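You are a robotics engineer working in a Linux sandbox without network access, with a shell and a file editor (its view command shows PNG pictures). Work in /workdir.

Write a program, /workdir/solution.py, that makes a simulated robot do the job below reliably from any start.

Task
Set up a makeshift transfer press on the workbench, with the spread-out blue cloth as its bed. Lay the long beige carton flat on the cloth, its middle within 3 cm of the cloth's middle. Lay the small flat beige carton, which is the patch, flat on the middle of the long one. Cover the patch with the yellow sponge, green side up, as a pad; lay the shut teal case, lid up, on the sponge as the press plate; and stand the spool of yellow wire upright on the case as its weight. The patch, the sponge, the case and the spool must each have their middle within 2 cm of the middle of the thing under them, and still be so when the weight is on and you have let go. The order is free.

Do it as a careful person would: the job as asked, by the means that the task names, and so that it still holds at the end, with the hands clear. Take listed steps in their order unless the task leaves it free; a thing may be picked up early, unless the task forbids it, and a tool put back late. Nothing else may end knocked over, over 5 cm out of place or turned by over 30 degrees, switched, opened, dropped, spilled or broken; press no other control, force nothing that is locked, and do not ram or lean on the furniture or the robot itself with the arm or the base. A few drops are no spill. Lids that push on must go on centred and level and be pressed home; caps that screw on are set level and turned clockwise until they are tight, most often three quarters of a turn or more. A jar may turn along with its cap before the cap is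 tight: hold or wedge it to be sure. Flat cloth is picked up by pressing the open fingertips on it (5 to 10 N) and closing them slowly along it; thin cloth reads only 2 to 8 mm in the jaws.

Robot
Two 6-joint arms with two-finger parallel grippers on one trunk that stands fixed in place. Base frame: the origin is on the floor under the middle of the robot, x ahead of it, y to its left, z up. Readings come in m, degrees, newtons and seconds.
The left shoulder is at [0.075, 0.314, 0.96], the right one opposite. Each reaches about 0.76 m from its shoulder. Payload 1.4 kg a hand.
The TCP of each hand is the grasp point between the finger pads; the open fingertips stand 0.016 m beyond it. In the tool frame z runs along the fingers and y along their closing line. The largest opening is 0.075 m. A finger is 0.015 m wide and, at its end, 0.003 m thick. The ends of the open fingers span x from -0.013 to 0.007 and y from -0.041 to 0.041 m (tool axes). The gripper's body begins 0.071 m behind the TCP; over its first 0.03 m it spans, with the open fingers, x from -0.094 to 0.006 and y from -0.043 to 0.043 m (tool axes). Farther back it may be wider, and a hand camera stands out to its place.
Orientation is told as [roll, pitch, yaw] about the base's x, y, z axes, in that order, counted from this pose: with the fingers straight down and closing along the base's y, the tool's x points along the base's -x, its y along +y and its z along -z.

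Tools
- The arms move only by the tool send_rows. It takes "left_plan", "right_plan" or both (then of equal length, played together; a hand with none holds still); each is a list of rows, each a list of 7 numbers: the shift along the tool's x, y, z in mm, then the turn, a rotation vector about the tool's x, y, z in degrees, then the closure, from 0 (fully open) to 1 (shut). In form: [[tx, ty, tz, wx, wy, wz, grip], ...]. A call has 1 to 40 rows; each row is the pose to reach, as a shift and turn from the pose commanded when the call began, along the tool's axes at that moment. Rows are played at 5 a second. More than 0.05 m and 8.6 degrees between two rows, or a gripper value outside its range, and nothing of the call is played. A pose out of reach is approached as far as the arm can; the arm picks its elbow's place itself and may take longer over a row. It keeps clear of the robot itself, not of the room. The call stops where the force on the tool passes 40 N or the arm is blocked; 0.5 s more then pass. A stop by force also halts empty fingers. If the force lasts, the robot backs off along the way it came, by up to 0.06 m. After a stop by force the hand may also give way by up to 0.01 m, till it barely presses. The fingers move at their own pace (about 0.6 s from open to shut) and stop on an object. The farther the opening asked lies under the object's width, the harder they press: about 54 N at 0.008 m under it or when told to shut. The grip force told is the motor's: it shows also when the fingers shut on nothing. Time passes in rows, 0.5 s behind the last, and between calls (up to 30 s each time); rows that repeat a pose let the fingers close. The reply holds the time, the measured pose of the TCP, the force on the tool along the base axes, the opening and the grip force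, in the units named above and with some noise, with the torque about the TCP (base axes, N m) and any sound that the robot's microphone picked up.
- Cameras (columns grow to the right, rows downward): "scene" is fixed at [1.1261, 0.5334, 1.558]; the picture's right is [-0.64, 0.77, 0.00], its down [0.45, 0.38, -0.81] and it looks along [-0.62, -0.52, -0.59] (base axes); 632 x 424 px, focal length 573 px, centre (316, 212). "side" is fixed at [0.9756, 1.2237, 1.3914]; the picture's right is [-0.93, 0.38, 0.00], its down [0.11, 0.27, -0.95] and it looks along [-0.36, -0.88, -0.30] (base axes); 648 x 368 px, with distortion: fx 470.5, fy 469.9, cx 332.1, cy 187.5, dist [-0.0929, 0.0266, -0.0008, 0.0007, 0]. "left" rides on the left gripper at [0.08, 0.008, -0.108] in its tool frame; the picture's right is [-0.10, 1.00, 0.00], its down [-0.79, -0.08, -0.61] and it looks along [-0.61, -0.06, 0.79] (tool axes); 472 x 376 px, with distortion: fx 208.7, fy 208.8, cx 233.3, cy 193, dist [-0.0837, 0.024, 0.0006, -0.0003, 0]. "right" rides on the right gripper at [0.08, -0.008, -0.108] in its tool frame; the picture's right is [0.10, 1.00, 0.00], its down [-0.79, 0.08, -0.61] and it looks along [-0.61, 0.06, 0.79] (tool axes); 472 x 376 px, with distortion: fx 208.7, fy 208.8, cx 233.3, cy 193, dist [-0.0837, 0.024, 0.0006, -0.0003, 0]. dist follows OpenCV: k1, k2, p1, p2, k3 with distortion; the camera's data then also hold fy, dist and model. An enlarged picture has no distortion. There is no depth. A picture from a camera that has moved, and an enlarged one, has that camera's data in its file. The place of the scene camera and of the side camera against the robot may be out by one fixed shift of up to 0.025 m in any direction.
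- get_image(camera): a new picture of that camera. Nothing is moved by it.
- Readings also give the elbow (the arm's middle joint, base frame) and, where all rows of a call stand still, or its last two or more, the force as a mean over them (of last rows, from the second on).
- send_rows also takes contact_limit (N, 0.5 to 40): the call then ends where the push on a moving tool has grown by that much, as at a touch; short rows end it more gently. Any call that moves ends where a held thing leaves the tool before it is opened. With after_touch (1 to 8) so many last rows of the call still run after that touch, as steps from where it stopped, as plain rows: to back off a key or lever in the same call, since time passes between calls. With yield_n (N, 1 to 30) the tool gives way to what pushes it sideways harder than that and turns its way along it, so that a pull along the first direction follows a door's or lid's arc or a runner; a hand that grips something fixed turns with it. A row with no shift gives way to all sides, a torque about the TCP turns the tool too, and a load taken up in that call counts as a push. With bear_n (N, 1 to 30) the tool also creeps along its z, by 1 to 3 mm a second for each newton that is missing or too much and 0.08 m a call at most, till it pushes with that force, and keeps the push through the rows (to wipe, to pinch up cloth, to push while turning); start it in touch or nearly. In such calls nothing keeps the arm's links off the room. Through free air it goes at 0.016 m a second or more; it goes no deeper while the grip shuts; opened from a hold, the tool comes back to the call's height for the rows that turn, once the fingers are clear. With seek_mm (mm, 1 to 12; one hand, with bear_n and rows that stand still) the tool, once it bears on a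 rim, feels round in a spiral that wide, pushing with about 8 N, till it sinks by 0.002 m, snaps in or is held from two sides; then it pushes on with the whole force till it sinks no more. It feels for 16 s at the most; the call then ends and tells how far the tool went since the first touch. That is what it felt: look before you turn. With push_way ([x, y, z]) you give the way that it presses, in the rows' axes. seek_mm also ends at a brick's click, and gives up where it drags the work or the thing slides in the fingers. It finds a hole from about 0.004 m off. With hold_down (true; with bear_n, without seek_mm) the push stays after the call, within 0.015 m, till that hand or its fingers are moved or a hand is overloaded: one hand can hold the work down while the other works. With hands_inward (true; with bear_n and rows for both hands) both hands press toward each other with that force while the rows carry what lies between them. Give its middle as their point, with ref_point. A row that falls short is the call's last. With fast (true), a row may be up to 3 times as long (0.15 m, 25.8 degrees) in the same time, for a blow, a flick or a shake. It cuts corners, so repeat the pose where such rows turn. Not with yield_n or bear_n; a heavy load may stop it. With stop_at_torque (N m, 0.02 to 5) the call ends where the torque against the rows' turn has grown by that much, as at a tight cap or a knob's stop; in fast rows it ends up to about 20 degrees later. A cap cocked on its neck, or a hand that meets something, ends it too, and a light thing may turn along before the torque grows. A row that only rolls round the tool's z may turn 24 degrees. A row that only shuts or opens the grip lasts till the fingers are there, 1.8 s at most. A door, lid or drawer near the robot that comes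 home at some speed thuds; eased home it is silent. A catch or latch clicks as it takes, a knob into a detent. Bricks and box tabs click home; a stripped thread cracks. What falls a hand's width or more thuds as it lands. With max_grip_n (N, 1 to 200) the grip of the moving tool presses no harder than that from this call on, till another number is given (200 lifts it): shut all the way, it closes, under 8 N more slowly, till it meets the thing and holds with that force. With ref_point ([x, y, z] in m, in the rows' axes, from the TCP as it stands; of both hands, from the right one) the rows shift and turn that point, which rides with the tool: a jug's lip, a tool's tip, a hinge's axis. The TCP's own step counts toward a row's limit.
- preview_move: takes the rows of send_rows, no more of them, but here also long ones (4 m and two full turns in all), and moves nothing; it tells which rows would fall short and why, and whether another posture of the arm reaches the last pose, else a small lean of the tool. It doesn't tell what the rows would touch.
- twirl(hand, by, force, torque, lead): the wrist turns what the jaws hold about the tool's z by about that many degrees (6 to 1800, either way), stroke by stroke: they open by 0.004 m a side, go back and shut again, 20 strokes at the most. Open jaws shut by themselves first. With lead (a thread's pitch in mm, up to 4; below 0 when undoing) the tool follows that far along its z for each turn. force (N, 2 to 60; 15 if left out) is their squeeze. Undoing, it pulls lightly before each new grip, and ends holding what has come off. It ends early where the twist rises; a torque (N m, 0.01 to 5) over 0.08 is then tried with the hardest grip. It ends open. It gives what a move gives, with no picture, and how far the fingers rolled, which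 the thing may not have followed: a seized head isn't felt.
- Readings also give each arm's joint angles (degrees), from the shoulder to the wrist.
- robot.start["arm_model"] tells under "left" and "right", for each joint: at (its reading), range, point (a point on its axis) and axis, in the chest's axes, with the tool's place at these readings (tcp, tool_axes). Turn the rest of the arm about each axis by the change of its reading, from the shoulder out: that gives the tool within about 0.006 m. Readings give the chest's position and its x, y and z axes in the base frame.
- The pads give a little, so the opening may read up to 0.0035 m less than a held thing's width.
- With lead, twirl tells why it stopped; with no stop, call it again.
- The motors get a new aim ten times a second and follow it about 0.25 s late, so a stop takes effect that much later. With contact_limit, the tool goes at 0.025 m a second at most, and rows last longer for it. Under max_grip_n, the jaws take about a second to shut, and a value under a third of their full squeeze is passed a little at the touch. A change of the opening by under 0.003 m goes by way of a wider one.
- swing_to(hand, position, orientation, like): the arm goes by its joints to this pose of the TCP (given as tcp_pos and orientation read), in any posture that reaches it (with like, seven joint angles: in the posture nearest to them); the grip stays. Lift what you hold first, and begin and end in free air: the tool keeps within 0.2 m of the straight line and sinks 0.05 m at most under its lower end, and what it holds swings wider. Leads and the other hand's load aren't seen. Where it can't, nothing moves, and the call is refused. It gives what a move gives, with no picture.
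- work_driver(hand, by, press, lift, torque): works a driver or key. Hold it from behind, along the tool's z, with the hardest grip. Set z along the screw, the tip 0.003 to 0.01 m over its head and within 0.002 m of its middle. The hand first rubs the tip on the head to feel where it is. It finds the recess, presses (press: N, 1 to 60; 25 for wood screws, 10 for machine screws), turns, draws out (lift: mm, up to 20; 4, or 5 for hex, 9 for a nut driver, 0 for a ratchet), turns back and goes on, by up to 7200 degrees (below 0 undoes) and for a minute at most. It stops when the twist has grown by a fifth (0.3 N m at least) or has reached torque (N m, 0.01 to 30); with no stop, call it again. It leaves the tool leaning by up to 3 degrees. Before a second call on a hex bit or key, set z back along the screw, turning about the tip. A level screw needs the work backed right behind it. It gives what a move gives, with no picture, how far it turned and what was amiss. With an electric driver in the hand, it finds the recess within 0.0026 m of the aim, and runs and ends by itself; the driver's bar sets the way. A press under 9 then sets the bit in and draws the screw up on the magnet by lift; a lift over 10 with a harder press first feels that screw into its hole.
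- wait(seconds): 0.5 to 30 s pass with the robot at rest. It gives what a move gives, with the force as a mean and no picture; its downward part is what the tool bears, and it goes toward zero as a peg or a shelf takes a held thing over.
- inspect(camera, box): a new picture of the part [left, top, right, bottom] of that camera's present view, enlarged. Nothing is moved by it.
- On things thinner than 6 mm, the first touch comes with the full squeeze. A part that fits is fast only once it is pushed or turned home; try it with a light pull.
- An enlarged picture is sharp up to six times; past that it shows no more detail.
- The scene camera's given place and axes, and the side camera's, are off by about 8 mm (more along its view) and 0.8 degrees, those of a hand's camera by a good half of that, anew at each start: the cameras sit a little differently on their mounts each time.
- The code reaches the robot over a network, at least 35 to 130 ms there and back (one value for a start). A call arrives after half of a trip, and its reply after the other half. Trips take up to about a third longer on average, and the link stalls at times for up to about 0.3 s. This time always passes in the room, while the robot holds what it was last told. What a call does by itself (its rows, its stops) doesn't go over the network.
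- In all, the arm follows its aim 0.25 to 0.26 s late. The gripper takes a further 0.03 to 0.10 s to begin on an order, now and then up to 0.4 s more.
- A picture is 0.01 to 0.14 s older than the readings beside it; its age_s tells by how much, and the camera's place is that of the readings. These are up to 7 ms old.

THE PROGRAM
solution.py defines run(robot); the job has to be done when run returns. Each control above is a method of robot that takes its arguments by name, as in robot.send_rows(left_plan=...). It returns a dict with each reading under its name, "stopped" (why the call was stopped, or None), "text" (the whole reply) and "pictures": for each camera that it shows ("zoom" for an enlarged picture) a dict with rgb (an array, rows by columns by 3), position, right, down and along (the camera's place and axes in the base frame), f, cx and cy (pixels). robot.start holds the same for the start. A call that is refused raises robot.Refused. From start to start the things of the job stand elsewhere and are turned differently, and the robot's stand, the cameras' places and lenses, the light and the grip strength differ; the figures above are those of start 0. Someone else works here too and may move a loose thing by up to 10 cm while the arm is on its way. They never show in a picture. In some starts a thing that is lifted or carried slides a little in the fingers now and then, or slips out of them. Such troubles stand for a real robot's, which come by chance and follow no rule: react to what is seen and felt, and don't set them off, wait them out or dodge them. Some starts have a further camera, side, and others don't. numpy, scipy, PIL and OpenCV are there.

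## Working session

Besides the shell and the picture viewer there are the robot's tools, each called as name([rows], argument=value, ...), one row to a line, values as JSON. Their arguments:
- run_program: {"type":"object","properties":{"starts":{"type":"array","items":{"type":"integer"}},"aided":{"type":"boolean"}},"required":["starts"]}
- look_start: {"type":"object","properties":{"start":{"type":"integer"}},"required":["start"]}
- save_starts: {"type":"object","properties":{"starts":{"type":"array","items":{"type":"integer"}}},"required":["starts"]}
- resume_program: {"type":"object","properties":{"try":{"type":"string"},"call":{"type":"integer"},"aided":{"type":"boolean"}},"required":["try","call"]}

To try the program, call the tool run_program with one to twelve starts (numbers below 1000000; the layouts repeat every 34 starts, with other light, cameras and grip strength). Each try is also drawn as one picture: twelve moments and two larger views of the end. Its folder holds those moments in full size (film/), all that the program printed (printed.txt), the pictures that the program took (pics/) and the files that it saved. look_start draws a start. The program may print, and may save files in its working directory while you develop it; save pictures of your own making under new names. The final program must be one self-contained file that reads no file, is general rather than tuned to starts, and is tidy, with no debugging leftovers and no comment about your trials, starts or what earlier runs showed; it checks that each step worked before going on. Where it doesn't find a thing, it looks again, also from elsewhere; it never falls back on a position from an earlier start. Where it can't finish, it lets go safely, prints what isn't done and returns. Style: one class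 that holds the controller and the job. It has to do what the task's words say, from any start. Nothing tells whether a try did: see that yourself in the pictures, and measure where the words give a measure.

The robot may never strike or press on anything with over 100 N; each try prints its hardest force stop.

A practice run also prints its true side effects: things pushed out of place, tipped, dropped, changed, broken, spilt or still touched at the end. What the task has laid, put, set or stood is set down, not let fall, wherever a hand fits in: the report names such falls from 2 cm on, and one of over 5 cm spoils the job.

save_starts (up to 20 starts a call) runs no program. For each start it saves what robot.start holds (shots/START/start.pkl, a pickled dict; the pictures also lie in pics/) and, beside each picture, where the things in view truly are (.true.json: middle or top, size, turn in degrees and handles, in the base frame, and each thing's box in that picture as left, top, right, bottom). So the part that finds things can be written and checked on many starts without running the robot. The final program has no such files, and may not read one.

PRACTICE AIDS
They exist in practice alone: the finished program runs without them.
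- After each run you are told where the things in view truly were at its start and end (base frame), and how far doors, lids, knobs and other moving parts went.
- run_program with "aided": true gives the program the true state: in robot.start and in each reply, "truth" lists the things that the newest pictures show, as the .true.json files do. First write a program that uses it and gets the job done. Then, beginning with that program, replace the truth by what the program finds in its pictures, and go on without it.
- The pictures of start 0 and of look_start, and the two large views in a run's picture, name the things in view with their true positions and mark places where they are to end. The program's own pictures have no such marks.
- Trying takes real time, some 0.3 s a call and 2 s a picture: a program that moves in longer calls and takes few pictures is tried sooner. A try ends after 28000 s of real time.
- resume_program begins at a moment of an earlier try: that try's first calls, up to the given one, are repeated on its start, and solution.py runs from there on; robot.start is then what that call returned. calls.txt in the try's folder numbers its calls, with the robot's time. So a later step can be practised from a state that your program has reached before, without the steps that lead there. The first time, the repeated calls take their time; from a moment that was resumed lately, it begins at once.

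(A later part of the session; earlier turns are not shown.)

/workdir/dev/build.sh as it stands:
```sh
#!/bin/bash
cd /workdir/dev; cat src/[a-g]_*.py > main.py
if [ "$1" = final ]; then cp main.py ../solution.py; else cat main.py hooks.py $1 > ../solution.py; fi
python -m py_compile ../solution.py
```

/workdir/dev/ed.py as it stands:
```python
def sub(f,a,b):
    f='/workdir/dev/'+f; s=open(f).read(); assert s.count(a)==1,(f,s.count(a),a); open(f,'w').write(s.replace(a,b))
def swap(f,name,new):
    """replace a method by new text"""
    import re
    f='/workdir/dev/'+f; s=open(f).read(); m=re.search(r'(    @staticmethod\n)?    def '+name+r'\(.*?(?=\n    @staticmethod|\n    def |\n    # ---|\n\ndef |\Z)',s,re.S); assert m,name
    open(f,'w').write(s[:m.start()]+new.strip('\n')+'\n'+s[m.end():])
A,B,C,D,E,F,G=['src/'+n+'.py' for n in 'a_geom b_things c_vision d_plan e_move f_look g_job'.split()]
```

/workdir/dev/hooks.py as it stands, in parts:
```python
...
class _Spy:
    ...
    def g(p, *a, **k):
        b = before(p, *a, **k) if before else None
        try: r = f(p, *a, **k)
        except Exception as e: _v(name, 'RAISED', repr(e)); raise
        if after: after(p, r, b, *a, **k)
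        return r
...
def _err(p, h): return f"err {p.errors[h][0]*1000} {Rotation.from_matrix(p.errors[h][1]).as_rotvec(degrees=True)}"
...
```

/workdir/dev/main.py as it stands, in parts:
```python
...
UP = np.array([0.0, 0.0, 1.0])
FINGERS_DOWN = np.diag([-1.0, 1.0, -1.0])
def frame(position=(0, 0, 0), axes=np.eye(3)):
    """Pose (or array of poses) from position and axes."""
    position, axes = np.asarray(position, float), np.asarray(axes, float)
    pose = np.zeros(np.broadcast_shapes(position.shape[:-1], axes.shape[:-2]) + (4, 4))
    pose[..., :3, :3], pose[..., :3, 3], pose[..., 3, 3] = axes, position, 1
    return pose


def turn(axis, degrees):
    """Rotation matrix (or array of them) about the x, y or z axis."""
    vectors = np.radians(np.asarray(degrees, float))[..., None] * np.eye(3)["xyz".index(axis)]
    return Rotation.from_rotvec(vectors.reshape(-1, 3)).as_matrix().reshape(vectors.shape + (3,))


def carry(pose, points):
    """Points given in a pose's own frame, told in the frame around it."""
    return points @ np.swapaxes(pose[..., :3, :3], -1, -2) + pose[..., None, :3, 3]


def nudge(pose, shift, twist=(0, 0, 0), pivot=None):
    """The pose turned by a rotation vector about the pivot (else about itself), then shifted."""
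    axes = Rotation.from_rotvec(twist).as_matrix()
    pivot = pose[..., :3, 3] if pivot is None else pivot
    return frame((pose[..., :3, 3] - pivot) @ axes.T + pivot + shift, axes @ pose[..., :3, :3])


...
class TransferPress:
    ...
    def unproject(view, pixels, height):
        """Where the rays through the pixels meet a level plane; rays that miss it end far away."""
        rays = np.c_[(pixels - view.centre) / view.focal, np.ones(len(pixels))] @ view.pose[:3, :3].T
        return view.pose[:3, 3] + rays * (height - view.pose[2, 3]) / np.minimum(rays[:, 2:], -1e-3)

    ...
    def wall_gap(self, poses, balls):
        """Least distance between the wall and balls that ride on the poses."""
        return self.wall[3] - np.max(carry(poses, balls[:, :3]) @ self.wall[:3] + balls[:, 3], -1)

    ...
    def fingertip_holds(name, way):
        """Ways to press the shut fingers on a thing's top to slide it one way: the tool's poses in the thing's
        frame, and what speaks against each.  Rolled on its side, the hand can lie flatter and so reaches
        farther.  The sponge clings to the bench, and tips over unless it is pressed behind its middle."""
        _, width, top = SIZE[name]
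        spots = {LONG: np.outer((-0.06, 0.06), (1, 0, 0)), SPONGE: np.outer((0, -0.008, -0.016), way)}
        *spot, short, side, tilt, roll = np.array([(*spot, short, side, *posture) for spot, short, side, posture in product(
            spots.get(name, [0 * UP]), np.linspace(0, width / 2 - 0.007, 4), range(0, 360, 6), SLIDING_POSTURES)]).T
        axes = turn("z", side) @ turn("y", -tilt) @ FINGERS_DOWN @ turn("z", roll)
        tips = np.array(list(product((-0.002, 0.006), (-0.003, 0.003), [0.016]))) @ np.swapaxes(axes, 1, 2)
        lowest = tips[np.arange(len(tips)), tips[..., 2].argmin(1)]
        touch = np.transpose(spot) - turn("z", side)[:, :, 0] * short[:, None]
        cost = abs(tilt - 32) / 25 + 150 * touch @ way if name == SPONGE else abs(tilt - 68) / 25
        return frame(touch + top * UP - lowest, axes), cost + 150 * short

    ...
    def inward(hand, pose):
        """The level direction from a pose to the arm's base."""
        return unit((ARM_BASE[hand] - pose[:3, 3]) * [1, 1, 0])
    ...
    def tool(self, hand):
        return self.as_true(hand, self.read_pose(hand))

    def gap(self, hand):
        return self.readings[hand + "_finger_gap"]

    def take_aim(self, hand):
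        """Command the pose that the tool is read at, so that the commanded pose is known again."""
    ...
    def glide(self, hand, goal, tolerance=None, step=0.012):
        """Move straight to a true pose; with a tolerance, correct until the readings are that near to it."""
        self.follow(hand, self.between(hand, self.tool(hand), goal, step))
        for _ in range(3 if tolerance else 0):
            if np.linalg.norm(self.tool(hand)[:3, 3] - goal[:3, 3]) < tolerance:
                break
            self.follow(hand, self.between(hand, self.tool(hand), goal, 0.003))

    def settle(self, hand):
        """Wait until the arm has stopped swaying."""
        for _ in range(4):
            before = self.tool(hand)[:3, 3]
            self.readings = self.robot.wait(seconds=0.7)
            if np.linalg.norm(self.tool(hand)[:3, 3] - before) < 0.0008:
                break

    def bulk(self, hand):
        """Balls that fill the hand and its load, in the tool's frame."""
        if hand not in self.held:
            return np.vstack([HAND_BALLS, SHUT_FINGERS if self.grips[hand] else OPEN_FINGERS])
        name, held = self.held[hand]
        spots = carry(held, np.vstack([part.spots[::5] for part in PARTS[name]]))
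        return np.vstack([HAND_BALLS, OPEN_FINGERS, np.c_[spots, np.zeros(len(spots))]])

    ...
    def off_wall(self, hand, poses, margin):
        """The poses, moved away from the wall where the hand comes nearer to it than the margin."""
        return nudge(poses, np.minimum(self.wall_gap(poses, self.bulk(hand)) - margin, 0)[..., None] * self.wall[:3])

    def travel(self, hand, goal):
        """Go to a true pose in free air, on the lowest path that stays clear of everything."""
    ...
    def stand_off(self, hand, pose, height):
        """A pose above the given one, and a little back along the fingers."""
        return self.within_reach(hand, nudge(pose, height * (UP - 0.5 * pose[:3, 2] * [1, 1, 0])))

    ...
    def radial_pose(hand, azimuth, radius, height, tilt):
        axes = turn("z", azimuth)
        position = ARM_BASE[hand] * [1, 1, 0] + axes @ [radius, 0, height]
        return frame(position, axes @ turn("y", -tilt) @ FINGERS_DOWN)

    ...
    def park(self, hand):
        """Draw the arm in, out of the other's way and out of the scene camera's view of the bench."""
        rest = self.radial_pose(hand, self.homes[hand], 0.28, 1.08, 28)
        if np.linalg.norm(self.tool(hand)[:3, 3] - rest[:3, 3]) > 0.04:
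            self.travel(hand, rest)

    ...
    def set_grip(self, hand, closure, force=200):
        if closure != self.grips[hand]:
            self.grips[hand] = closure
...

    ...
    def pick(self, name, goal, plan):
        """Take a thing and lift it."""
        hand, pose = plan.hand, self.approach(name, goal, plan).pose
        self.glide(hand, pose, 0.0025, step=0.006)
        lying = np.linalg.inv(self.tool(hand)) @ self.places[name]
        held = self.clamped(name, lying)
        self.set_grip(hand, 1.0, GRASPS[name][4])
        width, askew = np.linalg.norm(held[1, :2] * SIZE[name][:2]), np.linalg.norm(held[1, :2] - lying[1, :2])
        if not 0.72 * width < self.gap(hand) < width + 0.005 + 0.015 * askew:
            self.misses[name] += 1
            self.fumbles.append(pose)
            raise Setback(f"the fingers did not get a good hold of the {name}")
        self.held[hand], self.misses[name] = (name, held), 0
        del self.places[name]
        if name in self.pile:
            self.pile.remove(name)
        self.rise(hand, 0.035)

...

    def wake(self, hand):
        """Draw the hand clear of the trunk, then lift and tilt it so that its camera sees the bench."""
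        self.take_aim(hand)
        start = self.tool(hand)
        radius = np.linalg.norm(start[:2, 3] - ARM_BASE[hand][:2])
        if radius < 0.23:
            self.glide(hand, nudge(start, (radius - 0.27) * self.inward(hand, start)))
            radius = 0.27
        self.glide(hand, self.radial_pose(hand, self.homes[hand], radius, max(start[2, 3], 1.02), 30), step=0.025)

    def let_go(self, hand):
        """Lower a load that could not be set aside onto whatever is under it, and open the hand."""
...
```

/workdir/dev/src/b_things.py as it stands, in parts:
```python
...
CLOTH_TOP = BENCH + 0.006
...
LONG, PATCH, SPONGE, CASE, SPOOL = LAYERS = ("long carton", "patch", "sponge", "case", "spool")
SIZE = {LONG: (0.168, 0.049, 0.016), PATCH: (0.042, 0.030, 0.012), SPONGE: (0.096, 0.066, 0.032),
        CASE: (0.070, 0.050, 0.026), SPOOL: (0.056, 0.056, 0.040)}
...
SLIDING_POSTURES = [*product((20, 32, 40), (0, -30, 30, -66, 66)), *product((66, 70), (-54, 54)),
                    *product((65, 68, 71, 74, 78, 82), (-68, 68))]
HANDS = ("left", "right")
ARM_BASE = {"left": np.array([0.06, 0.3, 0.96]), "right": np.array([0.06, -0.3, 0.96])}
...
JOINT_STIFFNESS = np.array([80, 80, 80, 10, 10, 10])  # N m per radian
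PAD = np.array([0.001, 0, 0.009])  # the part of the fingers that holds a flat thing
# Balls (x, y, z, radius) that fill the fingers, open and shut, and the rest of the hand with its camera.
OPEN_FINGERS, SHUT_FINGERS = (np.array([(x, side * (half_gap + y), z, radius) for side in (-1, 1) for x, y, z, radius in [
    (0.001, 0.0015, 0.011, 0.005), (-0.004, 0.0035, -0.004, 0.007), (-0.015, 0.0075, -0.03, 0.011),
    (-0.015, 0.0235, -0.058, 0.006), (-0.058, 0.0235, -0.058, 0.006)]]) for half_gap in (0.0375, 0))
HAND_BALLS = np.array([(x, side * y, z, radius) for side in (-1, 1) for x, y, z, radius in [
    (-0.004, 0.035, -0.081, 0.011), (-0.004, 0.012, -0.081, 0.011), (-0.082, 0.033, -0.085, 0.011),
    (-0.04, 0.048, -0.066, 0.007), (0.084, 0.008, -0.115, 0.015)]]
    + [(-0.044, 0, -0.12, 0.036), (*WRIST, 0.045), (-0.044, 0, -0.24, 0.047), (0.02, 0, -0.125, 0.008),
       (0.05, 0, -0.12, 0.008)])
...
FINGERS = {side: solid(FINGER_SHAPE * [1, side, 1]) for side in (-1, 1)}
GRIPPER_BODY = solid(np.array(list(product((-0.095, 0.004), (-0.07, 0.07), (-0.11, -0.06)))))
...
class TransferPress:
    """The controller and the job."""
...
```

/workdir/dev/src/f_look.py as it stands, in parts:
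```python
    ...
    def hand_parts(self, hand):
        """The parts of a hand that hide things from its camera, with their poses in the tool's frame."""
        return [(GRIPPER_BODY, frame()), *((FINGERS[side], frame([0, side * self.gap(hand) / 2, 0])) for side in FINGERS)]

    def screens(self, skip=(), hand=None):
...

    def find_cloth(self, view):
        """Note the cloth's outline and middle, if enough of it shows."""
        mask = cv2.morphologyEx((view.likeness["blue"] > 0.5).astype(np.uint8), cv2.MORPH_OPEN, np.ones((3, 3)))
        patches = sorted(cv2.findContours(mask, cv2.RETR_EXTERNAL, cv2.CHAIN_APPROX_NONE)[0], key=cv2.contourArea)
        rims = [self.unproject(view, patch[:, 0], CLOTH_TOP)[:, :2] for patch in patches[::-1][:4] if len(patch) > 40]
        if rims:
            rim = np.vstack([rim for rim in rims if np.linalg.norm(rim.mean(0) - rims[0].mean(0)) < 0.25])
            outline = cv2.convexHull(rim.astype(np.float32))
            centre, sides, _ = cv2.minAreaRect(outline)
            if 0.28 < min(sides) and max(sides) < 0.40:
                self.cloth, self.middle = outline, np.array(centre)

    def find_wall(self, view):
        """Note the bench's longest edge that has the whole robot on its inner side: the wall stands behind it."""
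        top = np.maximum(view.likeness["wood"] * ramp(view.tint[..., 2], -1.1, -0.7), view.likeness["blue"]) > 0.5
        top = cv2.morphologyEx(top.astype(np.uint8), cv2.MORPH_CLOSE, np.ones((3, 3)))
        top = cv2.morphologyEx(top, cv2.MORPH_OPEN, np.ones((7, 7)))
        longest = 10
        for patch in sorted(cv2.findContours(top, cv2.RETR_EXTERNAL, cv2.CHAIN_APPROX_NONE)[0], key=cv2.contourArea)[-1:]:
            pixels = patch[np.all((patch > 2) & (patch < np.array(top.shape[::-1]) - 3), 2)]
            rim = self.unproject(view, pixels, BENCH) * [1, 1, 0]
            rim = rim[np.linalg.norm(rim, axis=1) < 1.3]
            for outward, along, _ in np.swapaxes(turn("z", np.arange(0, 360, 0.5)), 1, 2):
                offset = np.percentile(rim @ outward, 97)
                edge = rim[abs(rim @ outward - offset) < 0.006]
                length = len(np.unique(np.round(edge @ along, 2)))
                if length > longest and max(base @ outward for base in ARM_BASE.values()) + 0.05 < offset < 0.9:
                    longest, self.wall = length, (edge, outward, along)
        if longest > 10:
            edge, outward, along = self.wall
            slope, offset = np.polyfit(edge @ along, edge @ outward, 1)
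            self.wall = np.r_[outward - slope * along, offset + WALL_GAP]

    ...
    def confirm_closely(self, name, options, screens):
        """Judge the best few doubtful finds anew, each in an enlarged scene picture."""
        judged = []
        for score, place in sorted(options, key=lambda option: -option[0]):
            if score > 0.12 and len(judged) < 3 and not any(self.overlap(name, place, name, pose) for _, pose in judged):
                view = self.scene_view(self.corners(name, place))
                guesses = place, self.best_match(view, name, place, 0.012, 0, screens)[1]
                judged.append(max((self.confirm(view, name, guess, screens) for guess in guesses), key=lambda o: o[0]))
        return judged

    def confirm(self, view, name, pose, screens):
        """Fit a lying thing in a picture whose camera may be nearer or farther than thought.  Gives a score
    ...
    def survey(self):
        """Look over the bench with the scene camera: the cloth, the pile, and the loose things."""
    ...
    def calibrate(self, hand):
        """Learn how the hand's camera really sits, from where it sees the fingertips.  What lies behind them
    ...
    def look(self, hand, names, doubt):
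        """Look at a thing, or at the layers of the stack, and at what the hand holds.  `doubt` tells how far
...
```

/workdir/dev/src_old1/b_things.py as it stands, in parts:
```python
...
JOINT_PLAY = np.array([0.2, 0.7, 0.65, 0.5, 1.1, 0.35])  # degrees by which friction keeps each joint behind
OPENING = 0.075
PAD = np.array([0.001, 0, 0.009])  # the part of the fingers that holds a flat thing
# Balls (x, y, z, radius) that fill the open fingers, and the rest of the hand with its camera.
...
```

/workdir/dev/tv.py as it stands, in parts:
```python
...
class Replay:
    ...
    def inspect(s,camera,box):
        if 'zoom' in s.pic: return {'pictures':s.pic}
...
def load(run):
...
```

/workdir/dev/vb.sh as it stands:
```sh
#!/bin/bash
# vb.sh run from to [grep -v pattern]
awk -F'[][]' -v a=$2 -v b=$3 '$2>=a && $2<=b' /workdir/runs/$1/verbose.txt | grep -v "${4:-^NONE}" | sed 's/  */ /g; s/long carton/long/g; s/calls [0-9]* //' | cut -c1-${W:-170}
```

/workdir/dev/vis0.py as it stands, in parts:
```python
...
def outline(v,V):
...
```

```bash
cd /workdir/dev; F='spool \[\|case \[\|sponge \['; W=130 ./vb.sh 033_start201 44 58 "$F"; echo;  W=130 ./vb.sh 033_start212 33 42 "$F"; echo; W=130 ./vb.sh 033_start206 55 66 "$F\|!!"
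```

```text
[45] look left True err [-25.3 13.1 3.7] [ 1.5 0.7 -1.9] {'patch': 0.96}
[45] patch [480.6 141.7 900. ] y2 t0.0 TRUE [500. 131. 906.] y4 t0
[46] glide left [469. 142.9 942. ] y174 t38.0 miss [-0.2 -0.1 0.9] slack 117 F [0.8, -2.0, 1.6] gap 0.0751
[48] look left True err [-24.5 10.7 1.6] [ 1.6 0.3 -1.9] {'patch': 0.95}
[48] patch [480.6 141.7 900. ] y3 t0.0 TRUE [500. 131. 906.] y4 t0
[52] glide left [475.9 142.2 919.4] y175 t38.0 miss [ 2.1 -1.4 1.4] slack 124 F [-0.2, -2.2, 1.9] gap 0.0751
[53] grip left (1.0, 15) 0.0292 12.2
[55] glide left [478.4 139.2 956. ] y175 t38.6 miss [0.7 1.4 1.1] slack 111 F [0.2, -0.3, -1.8] gap 0.0292
[55] == put ['left', True] clock 91.0 real 148
[56] travel left [503.5 0. 977.8] y138 t38.4 miss [-0.7 1. 3.3] slack 31 F [2.9, -2.4, 0.8] gap 0.0292
[58] look left True err [-22.6 1.2 2. ] [ 0.9 0.1 -1.4] {'long': 0.95}
[58] long [456.7 -58.8 906. ] y-38 t0.0 TRUE [475. -55. 913.] y144 t0
[58] held patch 0.91 [10.7 -0.3 19.4] [507.3 -11.3 959.4] y-42 t0.9 TRUE [525. -6. 964.] y-39 t2

[33] look left False err [-0.6 8. 22.9] [ 1.6 -2.7 -1.3] {}
[33] held long 0.69 [21.3 2.5 2. ] [465.8 -46.2 920.7] y139 t0.2 TRUE [455. -61. 916.] y137 t2
[37] glide left [473.1 -56.9 930. ] y139 t43.0 miss [ 2.6 -1.9 3.1] slack 76 F [1.0, 0.1, 0.5] gap 0.0491
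[38] glide left [473.1 -56.9 920. ] y139 t43.0 miss [ 8.4 -3. 12.3] slack 79 F [5.1, -3.2, 3.4] gap 0.0491
[39] grip left (0.0,) 0.0746 0.1
[40] glide left [464. -45.3 990.7] y140 t45.1 miss [ -9.4 5.7 -19. ] slack 72 F [0.2, 0.5, -1.6] gap 0.0748
[42] look left True err [ 4.2 11.6 11.8] [ 0.9 -4. -0.8] {'long': 1.0}
[42] long [472.9 -49.2 906. ] y135 t0.0 TRUE [459. -67. 913.] y135 t0

[55] glide left [640.1 31.8 951.5] y175 t49.3 miss [ 2.4 -2.1 -7.4] slack 4 F [4.6, -3.0, -0.5] gap 0.0499
[55] == put ['left', True] clock 83.6 real 130
[57] travel RAISED Setback('the long slipped out of the fingers')
[57] put RAISED Setback('the long slipped out of the fingers')
[57] move RAISED Setback('the long slipped out of the fingers')
[58] grip left (0.0,) 0.0747 0.1
[59] glide left [ 586.9 16.2 1041.7] y172 t50.0 miss [ 1.6 -2.1 -5.7] slack 3 F [0.6, 0.3, -0.9] gap 0.0747
[60] travel left [ 340. 299.4 1080. ] y180 t28.0 miss [-0.9 1.6 2.2] slack 30 F [3.6, -1.5, 1.8] gap 0.0747
[62] travel RAISED Setback('the right arm was stopped')
[63] travel right [ 266.2 -489.4 1080. ] y137 t28.0 miss [-27. 35.8 -11.8] slack 32 F [-2.0, 8.2, 0.0] gap 0.0745
```

```bash
cd /workdir/dev; grep "right" ../runs/033_start206/verbose.txt | grep -v '!!' | head -16 | sed 's/  */ /g' | cut -c1-150; python - <<'E'
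import glob,re,numpy as np
from tv import *
o=[]
for f in sorted(glob.glob('/workdir/runs/03[0-9]*/verbose.txt')):
    L=[l for l in open(f) if 'held long' in l]
    if not L: continue
    v=[[float(x) for x in g.split()] for g in re.findall(r'\[([-\d\. ]+)\]',L[-1])[1:]]
    if len(v)==3: o.append(round(v[1][2]-(v[2][2]-8)))
print(sorted(o))
start,log=load('033_start206')
for kind,n,b,args,pic,truth,a in log[:8]: print(kind,n,a['wall'],a['errors']['right'][0],a['homes'])
E
```

```text
[4] glide right [ 237. -462.6 1034.6] y137 t30.0 miss [-0.3 0.5 0.5] calls 1 slack 51 F [1.2, -0.8, 1.8] gap 0.0749
[6] travel right [ 266.2 -489.4 1080. ] y137 t28.0 miss [-31.1 38.3 -17. ] calls 1 slack 32 F [-7.2, 11.2, -8.6] gap 0.0747
[16] calib left [-2.9 1.9 4.4] {'scene': array([ 0.1, -0.3, 4.9]), 'left': array([ 0.2, -0.3, 4.8]), 'right': array([ 0.1, -0.3, 4.8])}
[40] travel right [ 266.2 -489.4 1080. ] y137 t28.0 miss [-28.9 36.3 -12.4] calls 1 slack 32 F [-4.2, 11.9, -6.9] gap 0.0747
[62] travel RAISED Setback('the right arm was stopped')
[63] travel right [ 266.2 -489.4 1080. ] y137 t28.0 miss [-27. 35.8 -11.8] calls 1 slack 32 F [-2.0, 8.2, 0.0] gap 0.0745
[97] travel right [ 266.2 -489.4 1080. ] y137 t28.0 miss [-27.9 35.5 -10.8] calls 1 slack 32 F [-7.7, 13.5, -6.8] gap 0.0744
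[101] grip right (0.0,) 0.0744 0.1
[102] travel right [ 386. -198.5 1000. ] y-163 t24.0 miss [14.2 -5.5 4.5] calls 1 slack 63 F [-2.7, -1.0, -1.4] gap 0.0751
[105] travel right [ 319.1 -219.3 1000. ] y-163 t24.0 miss [1.6 1.6 1.1] calls 1 slack 60 F [3.9, 1.1, 1.4] gap 0.0751
[107] calib right [10. 1.5 -0.8] {'scene': array([ 0.1, -0.3, 4.9]), 'left': array([ 0.2, -0.3, 4.8]), 'right': array([ 0.1, -0.3, 4.8])}
[107] grip right (0.0, 10) 0.0751 0.1
[108] travel right [537.9 32. 999.1] y-160 t42.0 miss [ 0. -0.7 2.8] calls 1 slack 14 F [-7.7, -6.7, -3.9] gap 0.0751
[110] look right True err [ 2.4 -2.9 0.5] [-0.1 -0.2 0.1] {'patch': 0.83}
[111] glide right [555.9 38.5 942. ] y-159 t42.0 miss [-0.9 -0.7 0.3] calls 1 slack 21 F [-2.0, -1.5, 0.2] gap 0.0751
[113] look right True err [ 3.5 -0.9 -0.7] [-0.2 -0.2 0.2] {'patch': 0.86}
[-6, -4, -1, 0, 0, 0, 1, 1, 1, 1, 2, 2, 2, 2, 2, 2, 2, 2, 2, 2, 2, 2, 2, 3, 3, 3, 3, 4, 4, 4, 6, 8, 8, 11, 13]
survey 10 [ 0.   -1.    0.    0.56] [0. 0. 0.] {'left': np.float64(-0.1166443411179346), 'right': np.float64(-42.57195149489086)}
calib 16 [ 0.   -1.    0.    0.56] [0. 0. 0.] {'left': np.float64(-0.1166443411179346), 'right': np.float64(-42.57195149489086)}
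look 19 [ 0.   -1.    0.    0.56] [0. 0. 0.] {'left': np.float64(-0.1166443411179346), 'right': np.float64(-42.57195149489086)}
look 22 [ 0.   -1.    0.    0.56] [0. 0. 0.] {'left': np.float64(-0.1166443411179346), 'right': np.float64(-42.57195149489086)}
look 28 [ 0.   -1.    0.    0.56] [0. 0. 0.] {'left': np.float64(-0.1166443411179346), 'right': np.float64(-42.57195149489086)}
look 31 [ 0.   -1.    0.    0.56] [0. 0. 0.] {'left': np.float64(-0.1166443411179346), 'right': np.float64(-42.57195149489086)}
look 38 [ 0.   -1.    0.    0.56] [0. 0. 0.] {'left': np.float64(-0.1166443411179346), 'right': np.float64(-42.57195149489086)}
survey 44 [ 0.   -1.    0.    0.56] [0. 0. 0.] {'left': np.float64(-0.1166443411179346), 'right': np.float64(-42.57195149489086)}
```

```bash
cd /workdir/dev; ls ../runs/033_start206/film ../runs/033_start206/pics | head -30 | tr '\n' ' '; python - <<'E'
import cv2,numpy as np,glob
fs=[sorted(glob.glob('/workdir/shots/2/pics/*scene.png'))[0], sorted(glob.glob('/workdir/runs/033_start206/pics/*scene.png'))[1], sorted(glob.glob('/workdir/runs/033_start206/film/*'))[2]]
print(fs)
ims=[cv2.imread(f) for f in fs]; h=424
cv2.imwrite('v.png',np.hstack([cv2.resize(i,(int(i.shape[1]*h/i.shape[0]),h)) for i in ims]))
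E
for r in ../runs/03[023]*; do grep -H "travel.*1080. \]" $r/verbose.txt | awk -F'miss' '{gsub(/[][]/," ",$2); split($2,a," "); if (a[1]^2+a[2]^2+a[3]^2>150) print substr($1,9,60), a[1],a[2],a[3]}' | head -2; done
```

```text
../runs/033_start206/film: 00_0s.png 01_26s.png 02_48s.png 03_74s.png 04_98s.png 05_123s.png 06_152s.png 07_184s.png 08_219s.png 09_282s.png 10_326s.png 11_373s.png  ../runs/033_start206/pics: 000_left.json 000_left.png 000_right.json 000_right.png 000_scene.json 000_scene.png 000_side.json 000_side.png 008_scene.json 008_scene.png 009_zoom.json 009_zoom.png 010_zoom.json 010_zoom.png 011_zoom.json ['/workdir/shots/2/pics/000_scene.png', '/workdir/runs/033_start206/pics/008_scene.png', '/workdir/runs/033_start206/film/02_48s.png']
030_start49/verbose.txt:[9] travel left [ 339.3  319.6 1080. -97.9 -6.4 -207.7
030_start49/verbose.txt:[27] travel left [ 339.3  319.6 1080 -98. -6.1 -208.6
030_start60/verbose.txt:[6] travel right [ 267.2 -488.3 1080 -18.9 29.7 -12.1
030_start60/verbose.txt:[83] travel right [ 267.2 -488.3 108 9.2 13.5 -0.7
033_start206/verbose.txt:[6] travel right [ 266.2 -489.4 108 -31.1 38.3 -17.
033_start206/verbose.txt:[40] travel right [ 266.2 -489.4 10 -28.9 36.3 -12.4
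```

View /workdir/dev/v.png

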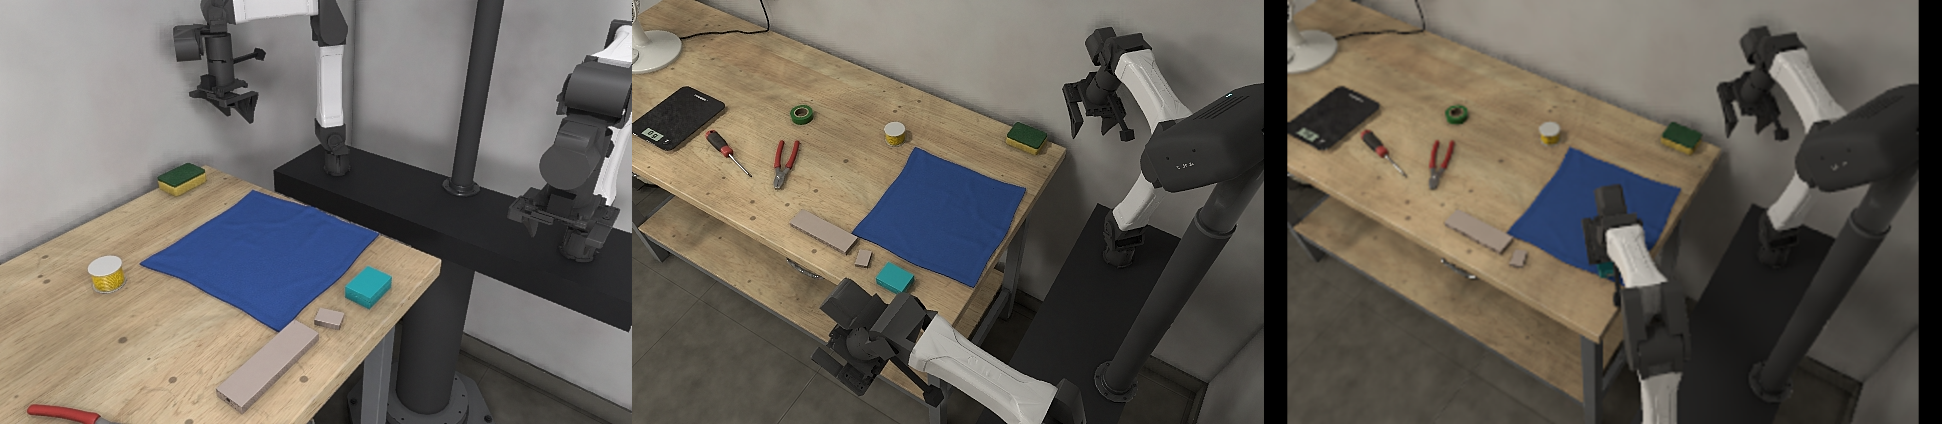

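```bash
cd /workdir/dev; cat > x9.py <<'E'

def run(robot):
    spy = _Spy(robot); p = TransferPress(spy); h = 'right'
    p.wake(h); az = p.homes[h]
    def go(az, r, z, t):
        goal = p.radial_pose(h, az, r, z, t); p.glide(h, goal); p.settle(h); T = p.tool(h)
        balls = np.vstack([HAND_BALLS, OPEN_FINGERS]); y = carry(T, balls[:, :3])[:, 1] - balls[:, 3]
        print(f'{az:.0f} {r} {z} {t} miss', ((T - goal)[:3, 3] * 1000).round(), 'F', np.round(p.readings[h + '_contact_force']), 'q', np.round(p.readings[h + '_joint angles'])[[1, 3, 4]], f'ymin {y.min():.3f}', y.argmin())
        return np.linalg.norm((T - goal)[:3, 3]) > 0.012
    for z, t in ((1.034, 30), (1.08, 28)):
        for r in (0.24, 0.25, 0.26, 0.27, 0.28):
            if go(az, r, z, t): break
        spy.inspect(camera='scene', box=[400, 0, 632, 155])
        go(az, 0.24, z, t)
    go(0, 0.24, 1.08, 28); go(0, 0.28, 1.08, 28)
E
./build.sh x9.py
```

```text
(no output)
```

run_program(starts=[206], aided=true)

```text
start 206: the program ran to its end; ended at 34 s after 25 calls; force stops 0; side effects: none; picture: runs/034_start206/film.png
truly, at the start (base frame, m): test leads carton middle [0.685, 0.03, 0.908], turned 90.0 degrees; microfibre cloth middle [0.474, -0.169, 0.903], its own corners [[0.654, -0.324, 0.903], [0.627, -0.001, 0.904], [0.305, -0.021, 0.903], [0.331, -0.343, 0.905]], 100% lying open; bits carton middle [0.559, 0.043, 0.906], turned 20.0 degrees; sponge middle [0.405, -0.496, 0.916]; teal bit case middle [0.463, 0.055, 0.908], turned 90.0 degrees; small yellow wire spool middle [0.717, -0.323, 0.92], turned 107.0 degrees; bit case lid middle [0.463, 0.055, 0.921], turned 90.0 degrees
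truly, at the end (base frame, m): test leads carton middle [0.685, 0.03, 0.908], turned 90.0 degrees; microfibre cloth middle [0.474, -0.169, 0.903], its own corners [[0.654, -0.324, 0.903], [0.627, -0.001, 0.904], [0.305, -0.021, 0.903], [0.331, -0.343, 0.905]], 100% lying open; bits carton middle [0.559, 0.043, 0.906], turned 20.0 degrees; sponge middle [0.405, -0.496, 0.916]; teal bit case middle [0.463, 0.055, 0.908], turned 90.0 degrees; small yellow wire spool middle [0.717, -0.323, 0.92], turned 107.0 degrees; bit case lid middle [0.463, 0.055, 0.921], turned 90.0 degrees
-43 0.24 1.034 30 miss [ 0. -0. -0.] F [ 1. -1.  2.] q [-24. 114.  60.] ymin -0.527 19
-43 0.25 1.034 30 miss [-4.  4. -2.] F [-5.  4. -2.] q [-22. 112.  61.] ymin -0.532 19
-43 0.26 1.034 30 miss [-11.  11.  -1.] F [-5.  9.  0.] q [-20. 111.  62.] ymin -0.532 19
-43 0.24 1.034 30 miss [ 5. -5. -3.] F [ 2. -0.  3.] q [-22. 113.  59.] ymin -0.532 19
-43 0.24 1.08 28 miss [ 2. -1.  0.] F [-1.  1. -3.] q [-19.  98.  72.] ymin -0.531 19
-43 0.25 1.08 28 miss [-6.  7.  2.] F [-3.  4. -2.] q [-17.  97.  74.] ymin -0.531 19
-43 0.26 1.08 28 miss [-13.  13.   2.] F [-7.  9.  0.] q [-16.  96.  75.] ymin -0.532 19
-43 0.24 1.08 28 miss [ 0. -1. -7.] F [-1.  3.  3.] q [-18.  99.  72.] ymin -0.532 19
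0 0.24 1.08 28 miss [10. -1.  0.] F [-0. -1. -1.] q [-18.  98.  70.] ymin -0.368 18
0 0.28 1.08 28 miss [-0.  1. -2.] F [-2.  0. -2.] q [-10.  93.  70.] ymin -0.366 18
```

```bash
cd /workdir/dev; cat > x9.py <<'E'

def run(robot):
    spy = _Spy(robot); p = TransferPress(spy); h = 'right'
    for k in HANDS: p.wake(k); p.homes[k] = 0; p.park(k)
    p.survey(); p.calibrate(h)
    plan = p.plan(SPONGE, None, [h]) or p.plan(SPONGE, None, [h], sliding=True)
    p.travel(h, p.off_wall(h, p.stand_off(h, plan.pose, 0.08), 0.06)); print(p.look(h, [SPONGE], 0.056), _err(p, h))
    d = np.array(spy.truth['sponge']['centre']) - p.places[SPONGE][:3, 3]
    print('wall', p.wall.round(4), 'true-mine', (d * 1000).round(1))
    def probe(tag, pose, fingers):
        balls = np.vstack([HAND_BALLS, fingers]); out = p.wall[:3]
        pose = nudge(pose, (p.wall_gap(pose, balls) - 0.045) * out); p.travel(h, pose); o = ''
        for k in range(1, 14):
            goal = nudge(pose, 0.005 * k * out); p.glide(h, goal); T = p.tool(h); lag = (goal - T)[:3, 3] @ out
            o += f' {p.wall_gap(T, balls) * 1000:.0f}'
            if lag > 0.009: break
        print(tag, o, 'ball', (carry(T, balls[:, :3]) @ out + balls[:, 3]).argmax()); p.glide(h, pose)
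    y = -p.wall[3] + 0.1
    p.set_grip(h, 1.0, 10)
    probe('tip', frame([0.45, y, 1.02], turn('z', -75) @ turn('y', -60) @ FINGERS_DOWN), SHUT_FINGERS)
    probe('side shut', frame([0.45, y, 1.02], turn('y', -32) @ FINGERS_DOWN), SHUT_FINGERS)
    p.set_grip(h, 0.0)
    probe('side open', frame([0.45, y, 1.02], turn('y', -32) @ FINGERS_DOWN), OPEN_FINGERS)
    probe('corner open', frame([0.45, y, 1.02], turn('z', -43) @ turn('y', -28) @ FINGERS_DOWN), OPEN_FINGERS)
E
./build.sh x9.py
```

```text
(no output)
```

run_program(starts=[206,50,41], aided=true)

```text
start 206: the program crashed; ended at 21 s after 16 calls; force stops 0; side effects: none; picture: runs/035_start206/film.png
truly, at the start (base frame, m): test leads carton middle [0.685, 0.03, 0.908], turned 90.0 degrees; microfibre cloth middle [0.474, -0.169, 0.903], its own corners [[0.654, -0.324, 0.903], [0.627, -0.001, 0.904], [0.305, -0.021, 0.903], [0.331, -0.343, 0.905]], 100% lying open; bits carton middle [0.559, 0.043, 0.906], turned 20.0 degrees; sponge middle [0.405, -0.496, 0.916]; teal bit case middle [0.463, 0.055, 0.908], turned 90.0 degrees; small yellow wire spool middle [0.717, -0.323, 0.92], turned 107.0 degrees; bit case lid middle [0.463, 0.055, 0.921], turned 90.0 degrees
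truly, at the end (base frame, m): test leads carton middle [0.685, 0.03, 0.908], turned 90.0 degrees; microfibre cloth middle [0.474, -0.169, 0.903], its own corners [[0.654, -0.324, 0.903], [0.627, -0.001, 0.904], [0.305, -0.021, 0.903], [0.331, -0.343, 0.905]], 100% lying open; bits carton middle [0.559, 0.043, 0.906], turned 20.0 degrees; sponge middle [0.405, -0.496, 0.916]; teal bit case middle [0.463, 0.055, 0.908], turned 90.0 degrees; small yellow wire spool middle [0.717, -0.323, 0.92], turned 107.0 degrees; bit case lid middle [0.463, 0.055, 0.921], turned 90.0 degrees
truly, parts that move: right steel bench drawer slides from 0 (shut) to 415 (open) mm: 0 at the start, 0 to 0 on the way, 0 at the end
Traceback (most recent call last):
  File "solution.py", line 1384, in run
    plan = p.plan(SPONGE, None, [h]) or p.plan(SPONGE, None, [h], sliding=True)
           ~~~~~~^^^^^^^^^^^^^^^^^^^
  File "solution.py", line 524, in plan
    place, best = self.places[name], None
                  ~~~~~~~~~~~^^^^^^
KeyError: 'sponge'

start 50: the program ran to its end; ended at 87 s after 66 calls; force stops 0; side effects: none; picture: runs/035_start50/film.png
truly, at the start (base frame, m): test leads carton middle [0.646, 0.146, 0.908], turned 90.0 degrees; microfibre cloth middle [0.474, -0.069, 0.903], its own corners [[0.654, -0.224, 0.903], [0.627, 0.099, 0.904], [0.305, 0.079, 0.903], [0.331, -0.243, 0.905]], 100% lying open; bits carton middle [0.507, 0.185, 0.906], turned 156.0 degrees; sponge middle [0.495, -0.405, 0.916]; teal bit case middle [0.39, 0.155, 0.908], turned 90.0 degrees; small yellow wire spool middle [0.467, -0.283, 0.92], turned 125.0 degrees; bit case lid middle [0.39, 0.155, 0.921], turned 90.0 degrees; right steel bench drawer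 middle [0.721, 0.016, 0.778], slid to 0.0 (shut 0.0, open 0.415)
truly, at the end (base frame, m): test leads carton middle [0.646, 0.146, 0.908], turned 90.0 degrees; microfibre cloth middle [0.474, -0.069, 0.903], its own corners [[0.654, -0.224, 0.903], [0.627, 0.099, 0.904], [0.305, 0.079, 0.903], [0.331, -0.243, 0.905]], 100% lying open; bits carton middle [0.507, 0.185, 0.906], turned 156.0 degrees; sponge middle [0.495, -0.405, 0.916]; teal bit case middle [0.39, 0.155, 0.908], turned 90.0 degrees; small yellow wire spool middle [0.467, -0.283, 0.92], turned 125.0 degrees; bit case lid middle [0.39, 0.155, 0.921], turned 90.0 degrees
truly, parts that move: right steel bench drawer slides from 0 (shut) to 415 (open) mm: 0 at the start, 0 to 0 on the way, 0 at the end
True err [-25.3  10.3   3.6] [ 0.6 -1.3  0.6]
wall [-0.  -1.   0.   0.4] true-mine [20.2 -6.6 16. ]
tip  40 34 30 26 20 15 10 8 7 6 ball 15
side shut  40 35 31 24 20 15 11 5 0 -1 -1 ball 3
side open  40 34 31 24 20 14 10 6 2 0 -1 ball 18
corner open  40 34 30 25 22 21 20 ball 19

start 41: the program ran to its end; ended at 95 s after 71 calls; force stops 0; side effects: none; picture: runs/035_start41/film.png
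truly, at the start (base frame, m): test leads carton middle [0.667, 0.19, 0.908], turned 90.0 degrees; microfibre cloth middle [0.524, -0.069, 0.903], its own corners [[0.704, -0.224, 0.903], [0.677, 0.099, 0.904], [0.355, 0.079, 0.903], [0.381, -0.243, 0.905]], 100% lying open; bits carton middle [0.5, 0.195, 0.906], turned 152.0 degrees; sponge middle [0.576, -0.392, 0.916]; teal bit case middle [0.427, 0.155, 0.908], turned 90.0 degrees; small yellow wire spool middle [0.649, -0.3, 0.92], turned -113.0 degrees; bit case lid middle [0.427, 0.155, 0.921], turned 90.0 degrees
truly, at the end (base frame, m): test leads carton middle [0.667, 0.19, 0.908], turned 90.0 degrees; microfibre cloth middle [0.524, -0.069, 0.903], its own corners [[0.704, -0.224, 0.903], [0.677, 0.099, 0.904], [0.355, 0.079, 0.903], [0.381, -0.243, 0.905]], 100% lying open; bits carton middle [0.5, 0.195, 0.906], turned 152.0 degrees; sponge middle [0.576, -0.392, 0.916]; teal bit case middle [0.427, 0.155, 0.908], turned 90.0 degrees; small yellow wire spool middle [0.649, -0.3, 0.92], turned -113.0 degrees; bit case lid middle [0.427, 0.155, 0.921], turned 90.0 degrees
truly, parts that move: right steel bench drawer slides from 0 (shut) to 415 (open) mm: 0 at the start, 0 to 0 on the way, 0 at the end
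True err [-20.2  19.2  -3.3] [-1.6  0.6  0.2]
wall [ 0.  -1.   0.   0.4] true-mine [ 14.9 -18.2  16. ]
tip  41 35 30 25 20 14 12 4 4 2 1 ball 15
side shut  40 35 31 25 21 13 12 5 0 -5 -7 -8 -9 ball 3
side open  40 34 31 26 19 15 11 5 -0 -4 -6 -7 ball 18
corner open  41 33 31 25 20 16 15 13 ball 19
```

```bash
cd /workdir/dev; python - <<'E'
from ed import *
sub(B,'''OPEN_FINGERS, SHUT_FINGERS = (np.array([(x, side * (half_gap + y), z, radius) for side in (-1, 1) for x, y, z, radius in [
    (0.001, 0.0015, 0.011, 0.005), (-0.004, 0.0035, -0.004, 0.007), (-0.015, 0.0075, -0.03, 0.011),
    (-0.015, 0.0235, -0.058, 0.006), (-0.058, 0.0235, -0.058, 0.006)]]) for half_gap in (0.0375, 0))
''','''FINGER_BALLS = [(0.001, 0.0015, 0.011, 0.005), (-0.004, 0.0035, -0.004, 0.007), (-0.015, 0.0075, -0.03, 0.011),
                (-0.015, 0.0235, -0.058, 0.006), (-0.085, 0.0235, -0.058, 0.006)]
OPEN_FINGERS, SHUT_FINGERS = (np.array([(x, side * (gap / 2 + y), z, radius) for side in (-1, 1)
                                        for x, y, z, radius in FINGER_BALLS]) for gap in (OPENING, 0))
''')
sub(B,'''PAD = np.array(''','''OPENING = 0.075
PAD = np.array(''')
sub(E,'''        rest = self.radial_pose(hand, self.homes[hand], 0.28, 1.08, 28)
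''','''        rest = self.off_wall(hand, self.radial_pose(hand, 0.8 * self.homes[hand], 0.25, 1.08, 28), 0.03)
''')
swap(G,'wake','''
    def wake(self, hand):
        """Draw the hand clear of the trunk, then lift and tilt it so that its camera sees the bench."""
        self.take_aim(hand)
        start = self.tool(hand)
        radius = np.linalg.norm(start[:2, 3] - ARM_BASE[hand][:2])
        if radius < 0.23:
            start = nudge(start, (radius - 0.27) * self.inward(hand, start))
            self.glide(hand, start)
        self.glide(hand, frame([*start[:2, 3], max(start[2, 3], 1.02)], turn("y", -30) @ FINGERS_DOWN), step=0.025)
''')
sub(G,'''        self.glide(hand, pose, 0.0025, step=0.006)
        lying =''','''        extent = abs(pose[:3, 1] @ self.places[name][:3, :3]) @ SIZE[name]
        self.set_grip(hand, max(0.0, round(1 - (extent + 0.025) / OPENING, 1)))  # no wider than it takes
        self.glide(hand, pose, 0.0025, step=0.006)
        lying =''')
sub(E,'''            return np.vstack([HAND_BALLS, SHUT_FINGERS if self.grips[hand] else OPEN_FINGERS])''','''            return np.vstack([HAND_BALLS, SHUT_FINGERS if self.grips[hand] == 1 else OPEN_FINGERS])''')
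sub(D,'''        *spot, short, side, tilt, roll = np.array([(*spot, short, side, *posture) for spot, short, side, posture in product(
            spots.get(name, [0 * UP]), np.linspace(0, width / 2 - 0.007, 4), range(0, 360, 6), SLIDING_POSTURES)]).T
''','''        options = product(spots.get(name, [0 * UP]), np.linspace(0, width / 2 - 0.007, 4), range(0, 360, 6),
                          SLIDING_POSTURES)
        *spot, short, side, tilt, roll = np.array([(*spot, *rest, *posture) for spot, *rest, posture in options]).T
''')
sub(F,'''        return [(GRIPPER_BODY, frame()), *((FINGERS[side], frame([0, side * self.gap(hand) / 2, 0])) for side in FINGERS)]
''','''        fingers = [(FINGERS[side], frame([0, side * self.gap(hand) / 2, 0])) for side in FINGERS]
        return [(GRIPPER_BODY, frame()), *fingers]
''')
sub(F,'''        longest = 10
        for patch in sorted(cv2.findContours(top, cv2.RETR_EXTERNAL, cv2.CHAIN_APPROX_NONE)[0], key=cv2.contourArea)[-1:]:
''','''        longest = 10
        for patch in self.outlines(top)[:1]:
''')
sub(F,'''        patches = sorted(cv2.findContours(mask, cv2.RETR_EXTERNAL, cv2.CHAIN_APPROX_NONE)[0], key=cv2.contourArea)
        rims = [self.unproject(view, patch[:, 0], CLOTH_TOP)[:, :2] for patch in patches[::-1][:4] if len(patch) > 40]
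''','''        rims = [self.unproject(view, rim[:, 0], CLOTH_TOP)[:, :2] for rim in self.outlines(mask)[:4] if len(rim) > 40]
''')
sub(F,'''    def find_cloth(self, view):''','''    @staticmethod
    def outlines(mask):
        """The outlines of a mask's regions, the largest first."""
        found = cv2.findContours(mask, cv2.RETR_EXTERNAL, cv2.CHAIN_APPROX_NONE)[0]
        return sorted(found, key=cv2.contourArea, reverse=True)

    def find_cloth(self, view):''')
sub(F,'''        for patch in self.outlines(top)[:1]:
            pixels = patch[np.all((patch > 2) & (patch < np.array(top.shape[::-1]) - 3), 2)]
''','''        for outline in self.outlines(top)[:1]:
            pixels = outline[np.all((outline > 2) & (outline < np.array(top.shape[::-1]) - 3), 2)]
''')
sub(F,'''                judged.append(max((self.confirm(view, name, guess, screens) for guess in guesses), key=lambda o: o[0]))
''','''                outcomes = [self.confirm(view, name, guess, screens) for guess in guesses]
                judged.append(max(outcomes, key=lambda outcome: outcome[0]))
''')
E
./build.sh; awk 'length>120 {print FILENAME":"FNR": "length}' src/*.py; python tp.py | sed 's/ r-\?[0-9]* s-\?[0-9]*//g; s/lead-\?[0-9]* //g; s/ o0//g' | cut -c1-170
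```

```text
src/f_look.py:136: 121
 0 |long l38|patc l38|spon SLIDE(-7,-3 t74 o10 w34) r54 o10[spoo]|case r42|spoo l46 0.6
 1 |long l52 o50|patc l38|spon SLIDE(-2,5 t32 o17 w28) r32|case l42|spoo r54 0.6
 2 |long l54 o15|patc r42|spon SLIDE(-2,4 t32 o17 w29) r32|case r32|spoo r52 0.6
 3 |long l49 o15|patc l38|spon r32|case l42|spoo r52 0.3
 4 |long l42|patc l46|spon r52|case r38|spoo SLIDE(-8,-2 t78 o7 w108) r54 0.4
 5 |long SLIDE(-8,1 t66 o65 w573) l49 o40|patc l49|spon r42|case l52|spoo r56 0.4
 6 |long l49|patc l52|spon r32|case l42|spoo r49 0.2
 7 |long l42|patc l46|spon SLIDE(-1,3 t32 o17 w19) r32|case l49|spoo r42 0.8
 8 |long l42 o15|patc l38|spon r52|case l42|spoo r38 0.3
 9 |long r52 o50|patc r32|spon r42|case r32|spoo SLIDE(-4,6 t70 o5 w40) r52 0.3
10 |long SLIDE(-8,1 t66 o65 w566)[patc] l49 o40|patc r38|spon r42|case l52|spoo SLIDE(-7,-3 t78 o7 w111) r56 0.5
11 |long l42 o15|patc l38|spon r32|case l42|spoo r56 0.3
12 |long l42 o15|patc l38|spon r32|case l42|spoo r46 0.4
13 |long l49|patc l49|spon r42|case r49|spoo r49 0.3
14 |long l52 o50|patc l38|spon r32|case l42|spoo r46 0.3
15 |long SLIDE(-7,0 t65 o64 w529) l46 o40|patc l46|spon r38|case l49|spoo r49 0.5
16 |long l42|patc l38|spon SLIDE(-2,5 t32 o17 w29) r32[spoo]|case l42|spoo r38 0.8
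17 |long l46 o15|patc l49|spon r42|case r49|spoo r56 0.3
18 |long SLIDE(-8,1 t65 o65 w549) l49 o40|patc l49|spon SLIDE(-1,3 t32 o17 w19) r32|case r46|spoo r52 0.9
19 |long l46|patc l38|spon r32|case l42|spoo r38 0.3
20 |long l49 o50[case]|patc l52|spon r42|case r46|spoo SLIDE(-3,6 t66 o5 w34) r49 0.3
21 |long l38|patc l38|spon r52|case r42|spoo SLIDE(-8,-2 t70 o5 w71) r52 0.4
22 |long SLIDE(-6,6 t65 o64 w489) l49 o50[case]|patc l49|spon SLIDE(-2,5 t40 o16 w10) r38|case r32|spoo r52 0.8
23 |long l46 o30|patc l46|spon r32|case l49|spoo r42 0.3
24 |long l46 o30|patc l38|spon r32|case l42|spoo r52 0.3
25 |long l42|patc l38|spon r32|case l42|spoo r38 0.3
26 |long SLIDE(-4,1 t65 o61 w596)[patc] l52 o30|patc r32|spon r32|case r32|spoo r46 0.6
27 |long l46 o30|patc l46|spon SLIDE(-1,3 t32 o16 w42) r32|case l49|spoo r42 0.8
28 |long l42 o40|patc l46|spon r32|case l49|spoo SLIDE(-7,0 t70 o5 w53) r52 0.4
29 |long SLIDE(-7,1 t68 o63 w605) l52 o40|patc l52|spon r38|case r42|spoo r46 0.4
30 |long l42|patc r38|spon r49|case r38|spoo SLIDE(-8,-1 t78 o7 w36) r56 0.4
31 |long l49 o30|patc l38|spon r32|case l42|spoo r52 0.3
32 |long l42 o15|patc l38|spon r32|case l42|spoo r46 0.4
33 |long l46 o40|patc l38|spon SLIDE(-1,3 t40 o16 w27) r32|case l42|spoo r56 0.7
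```

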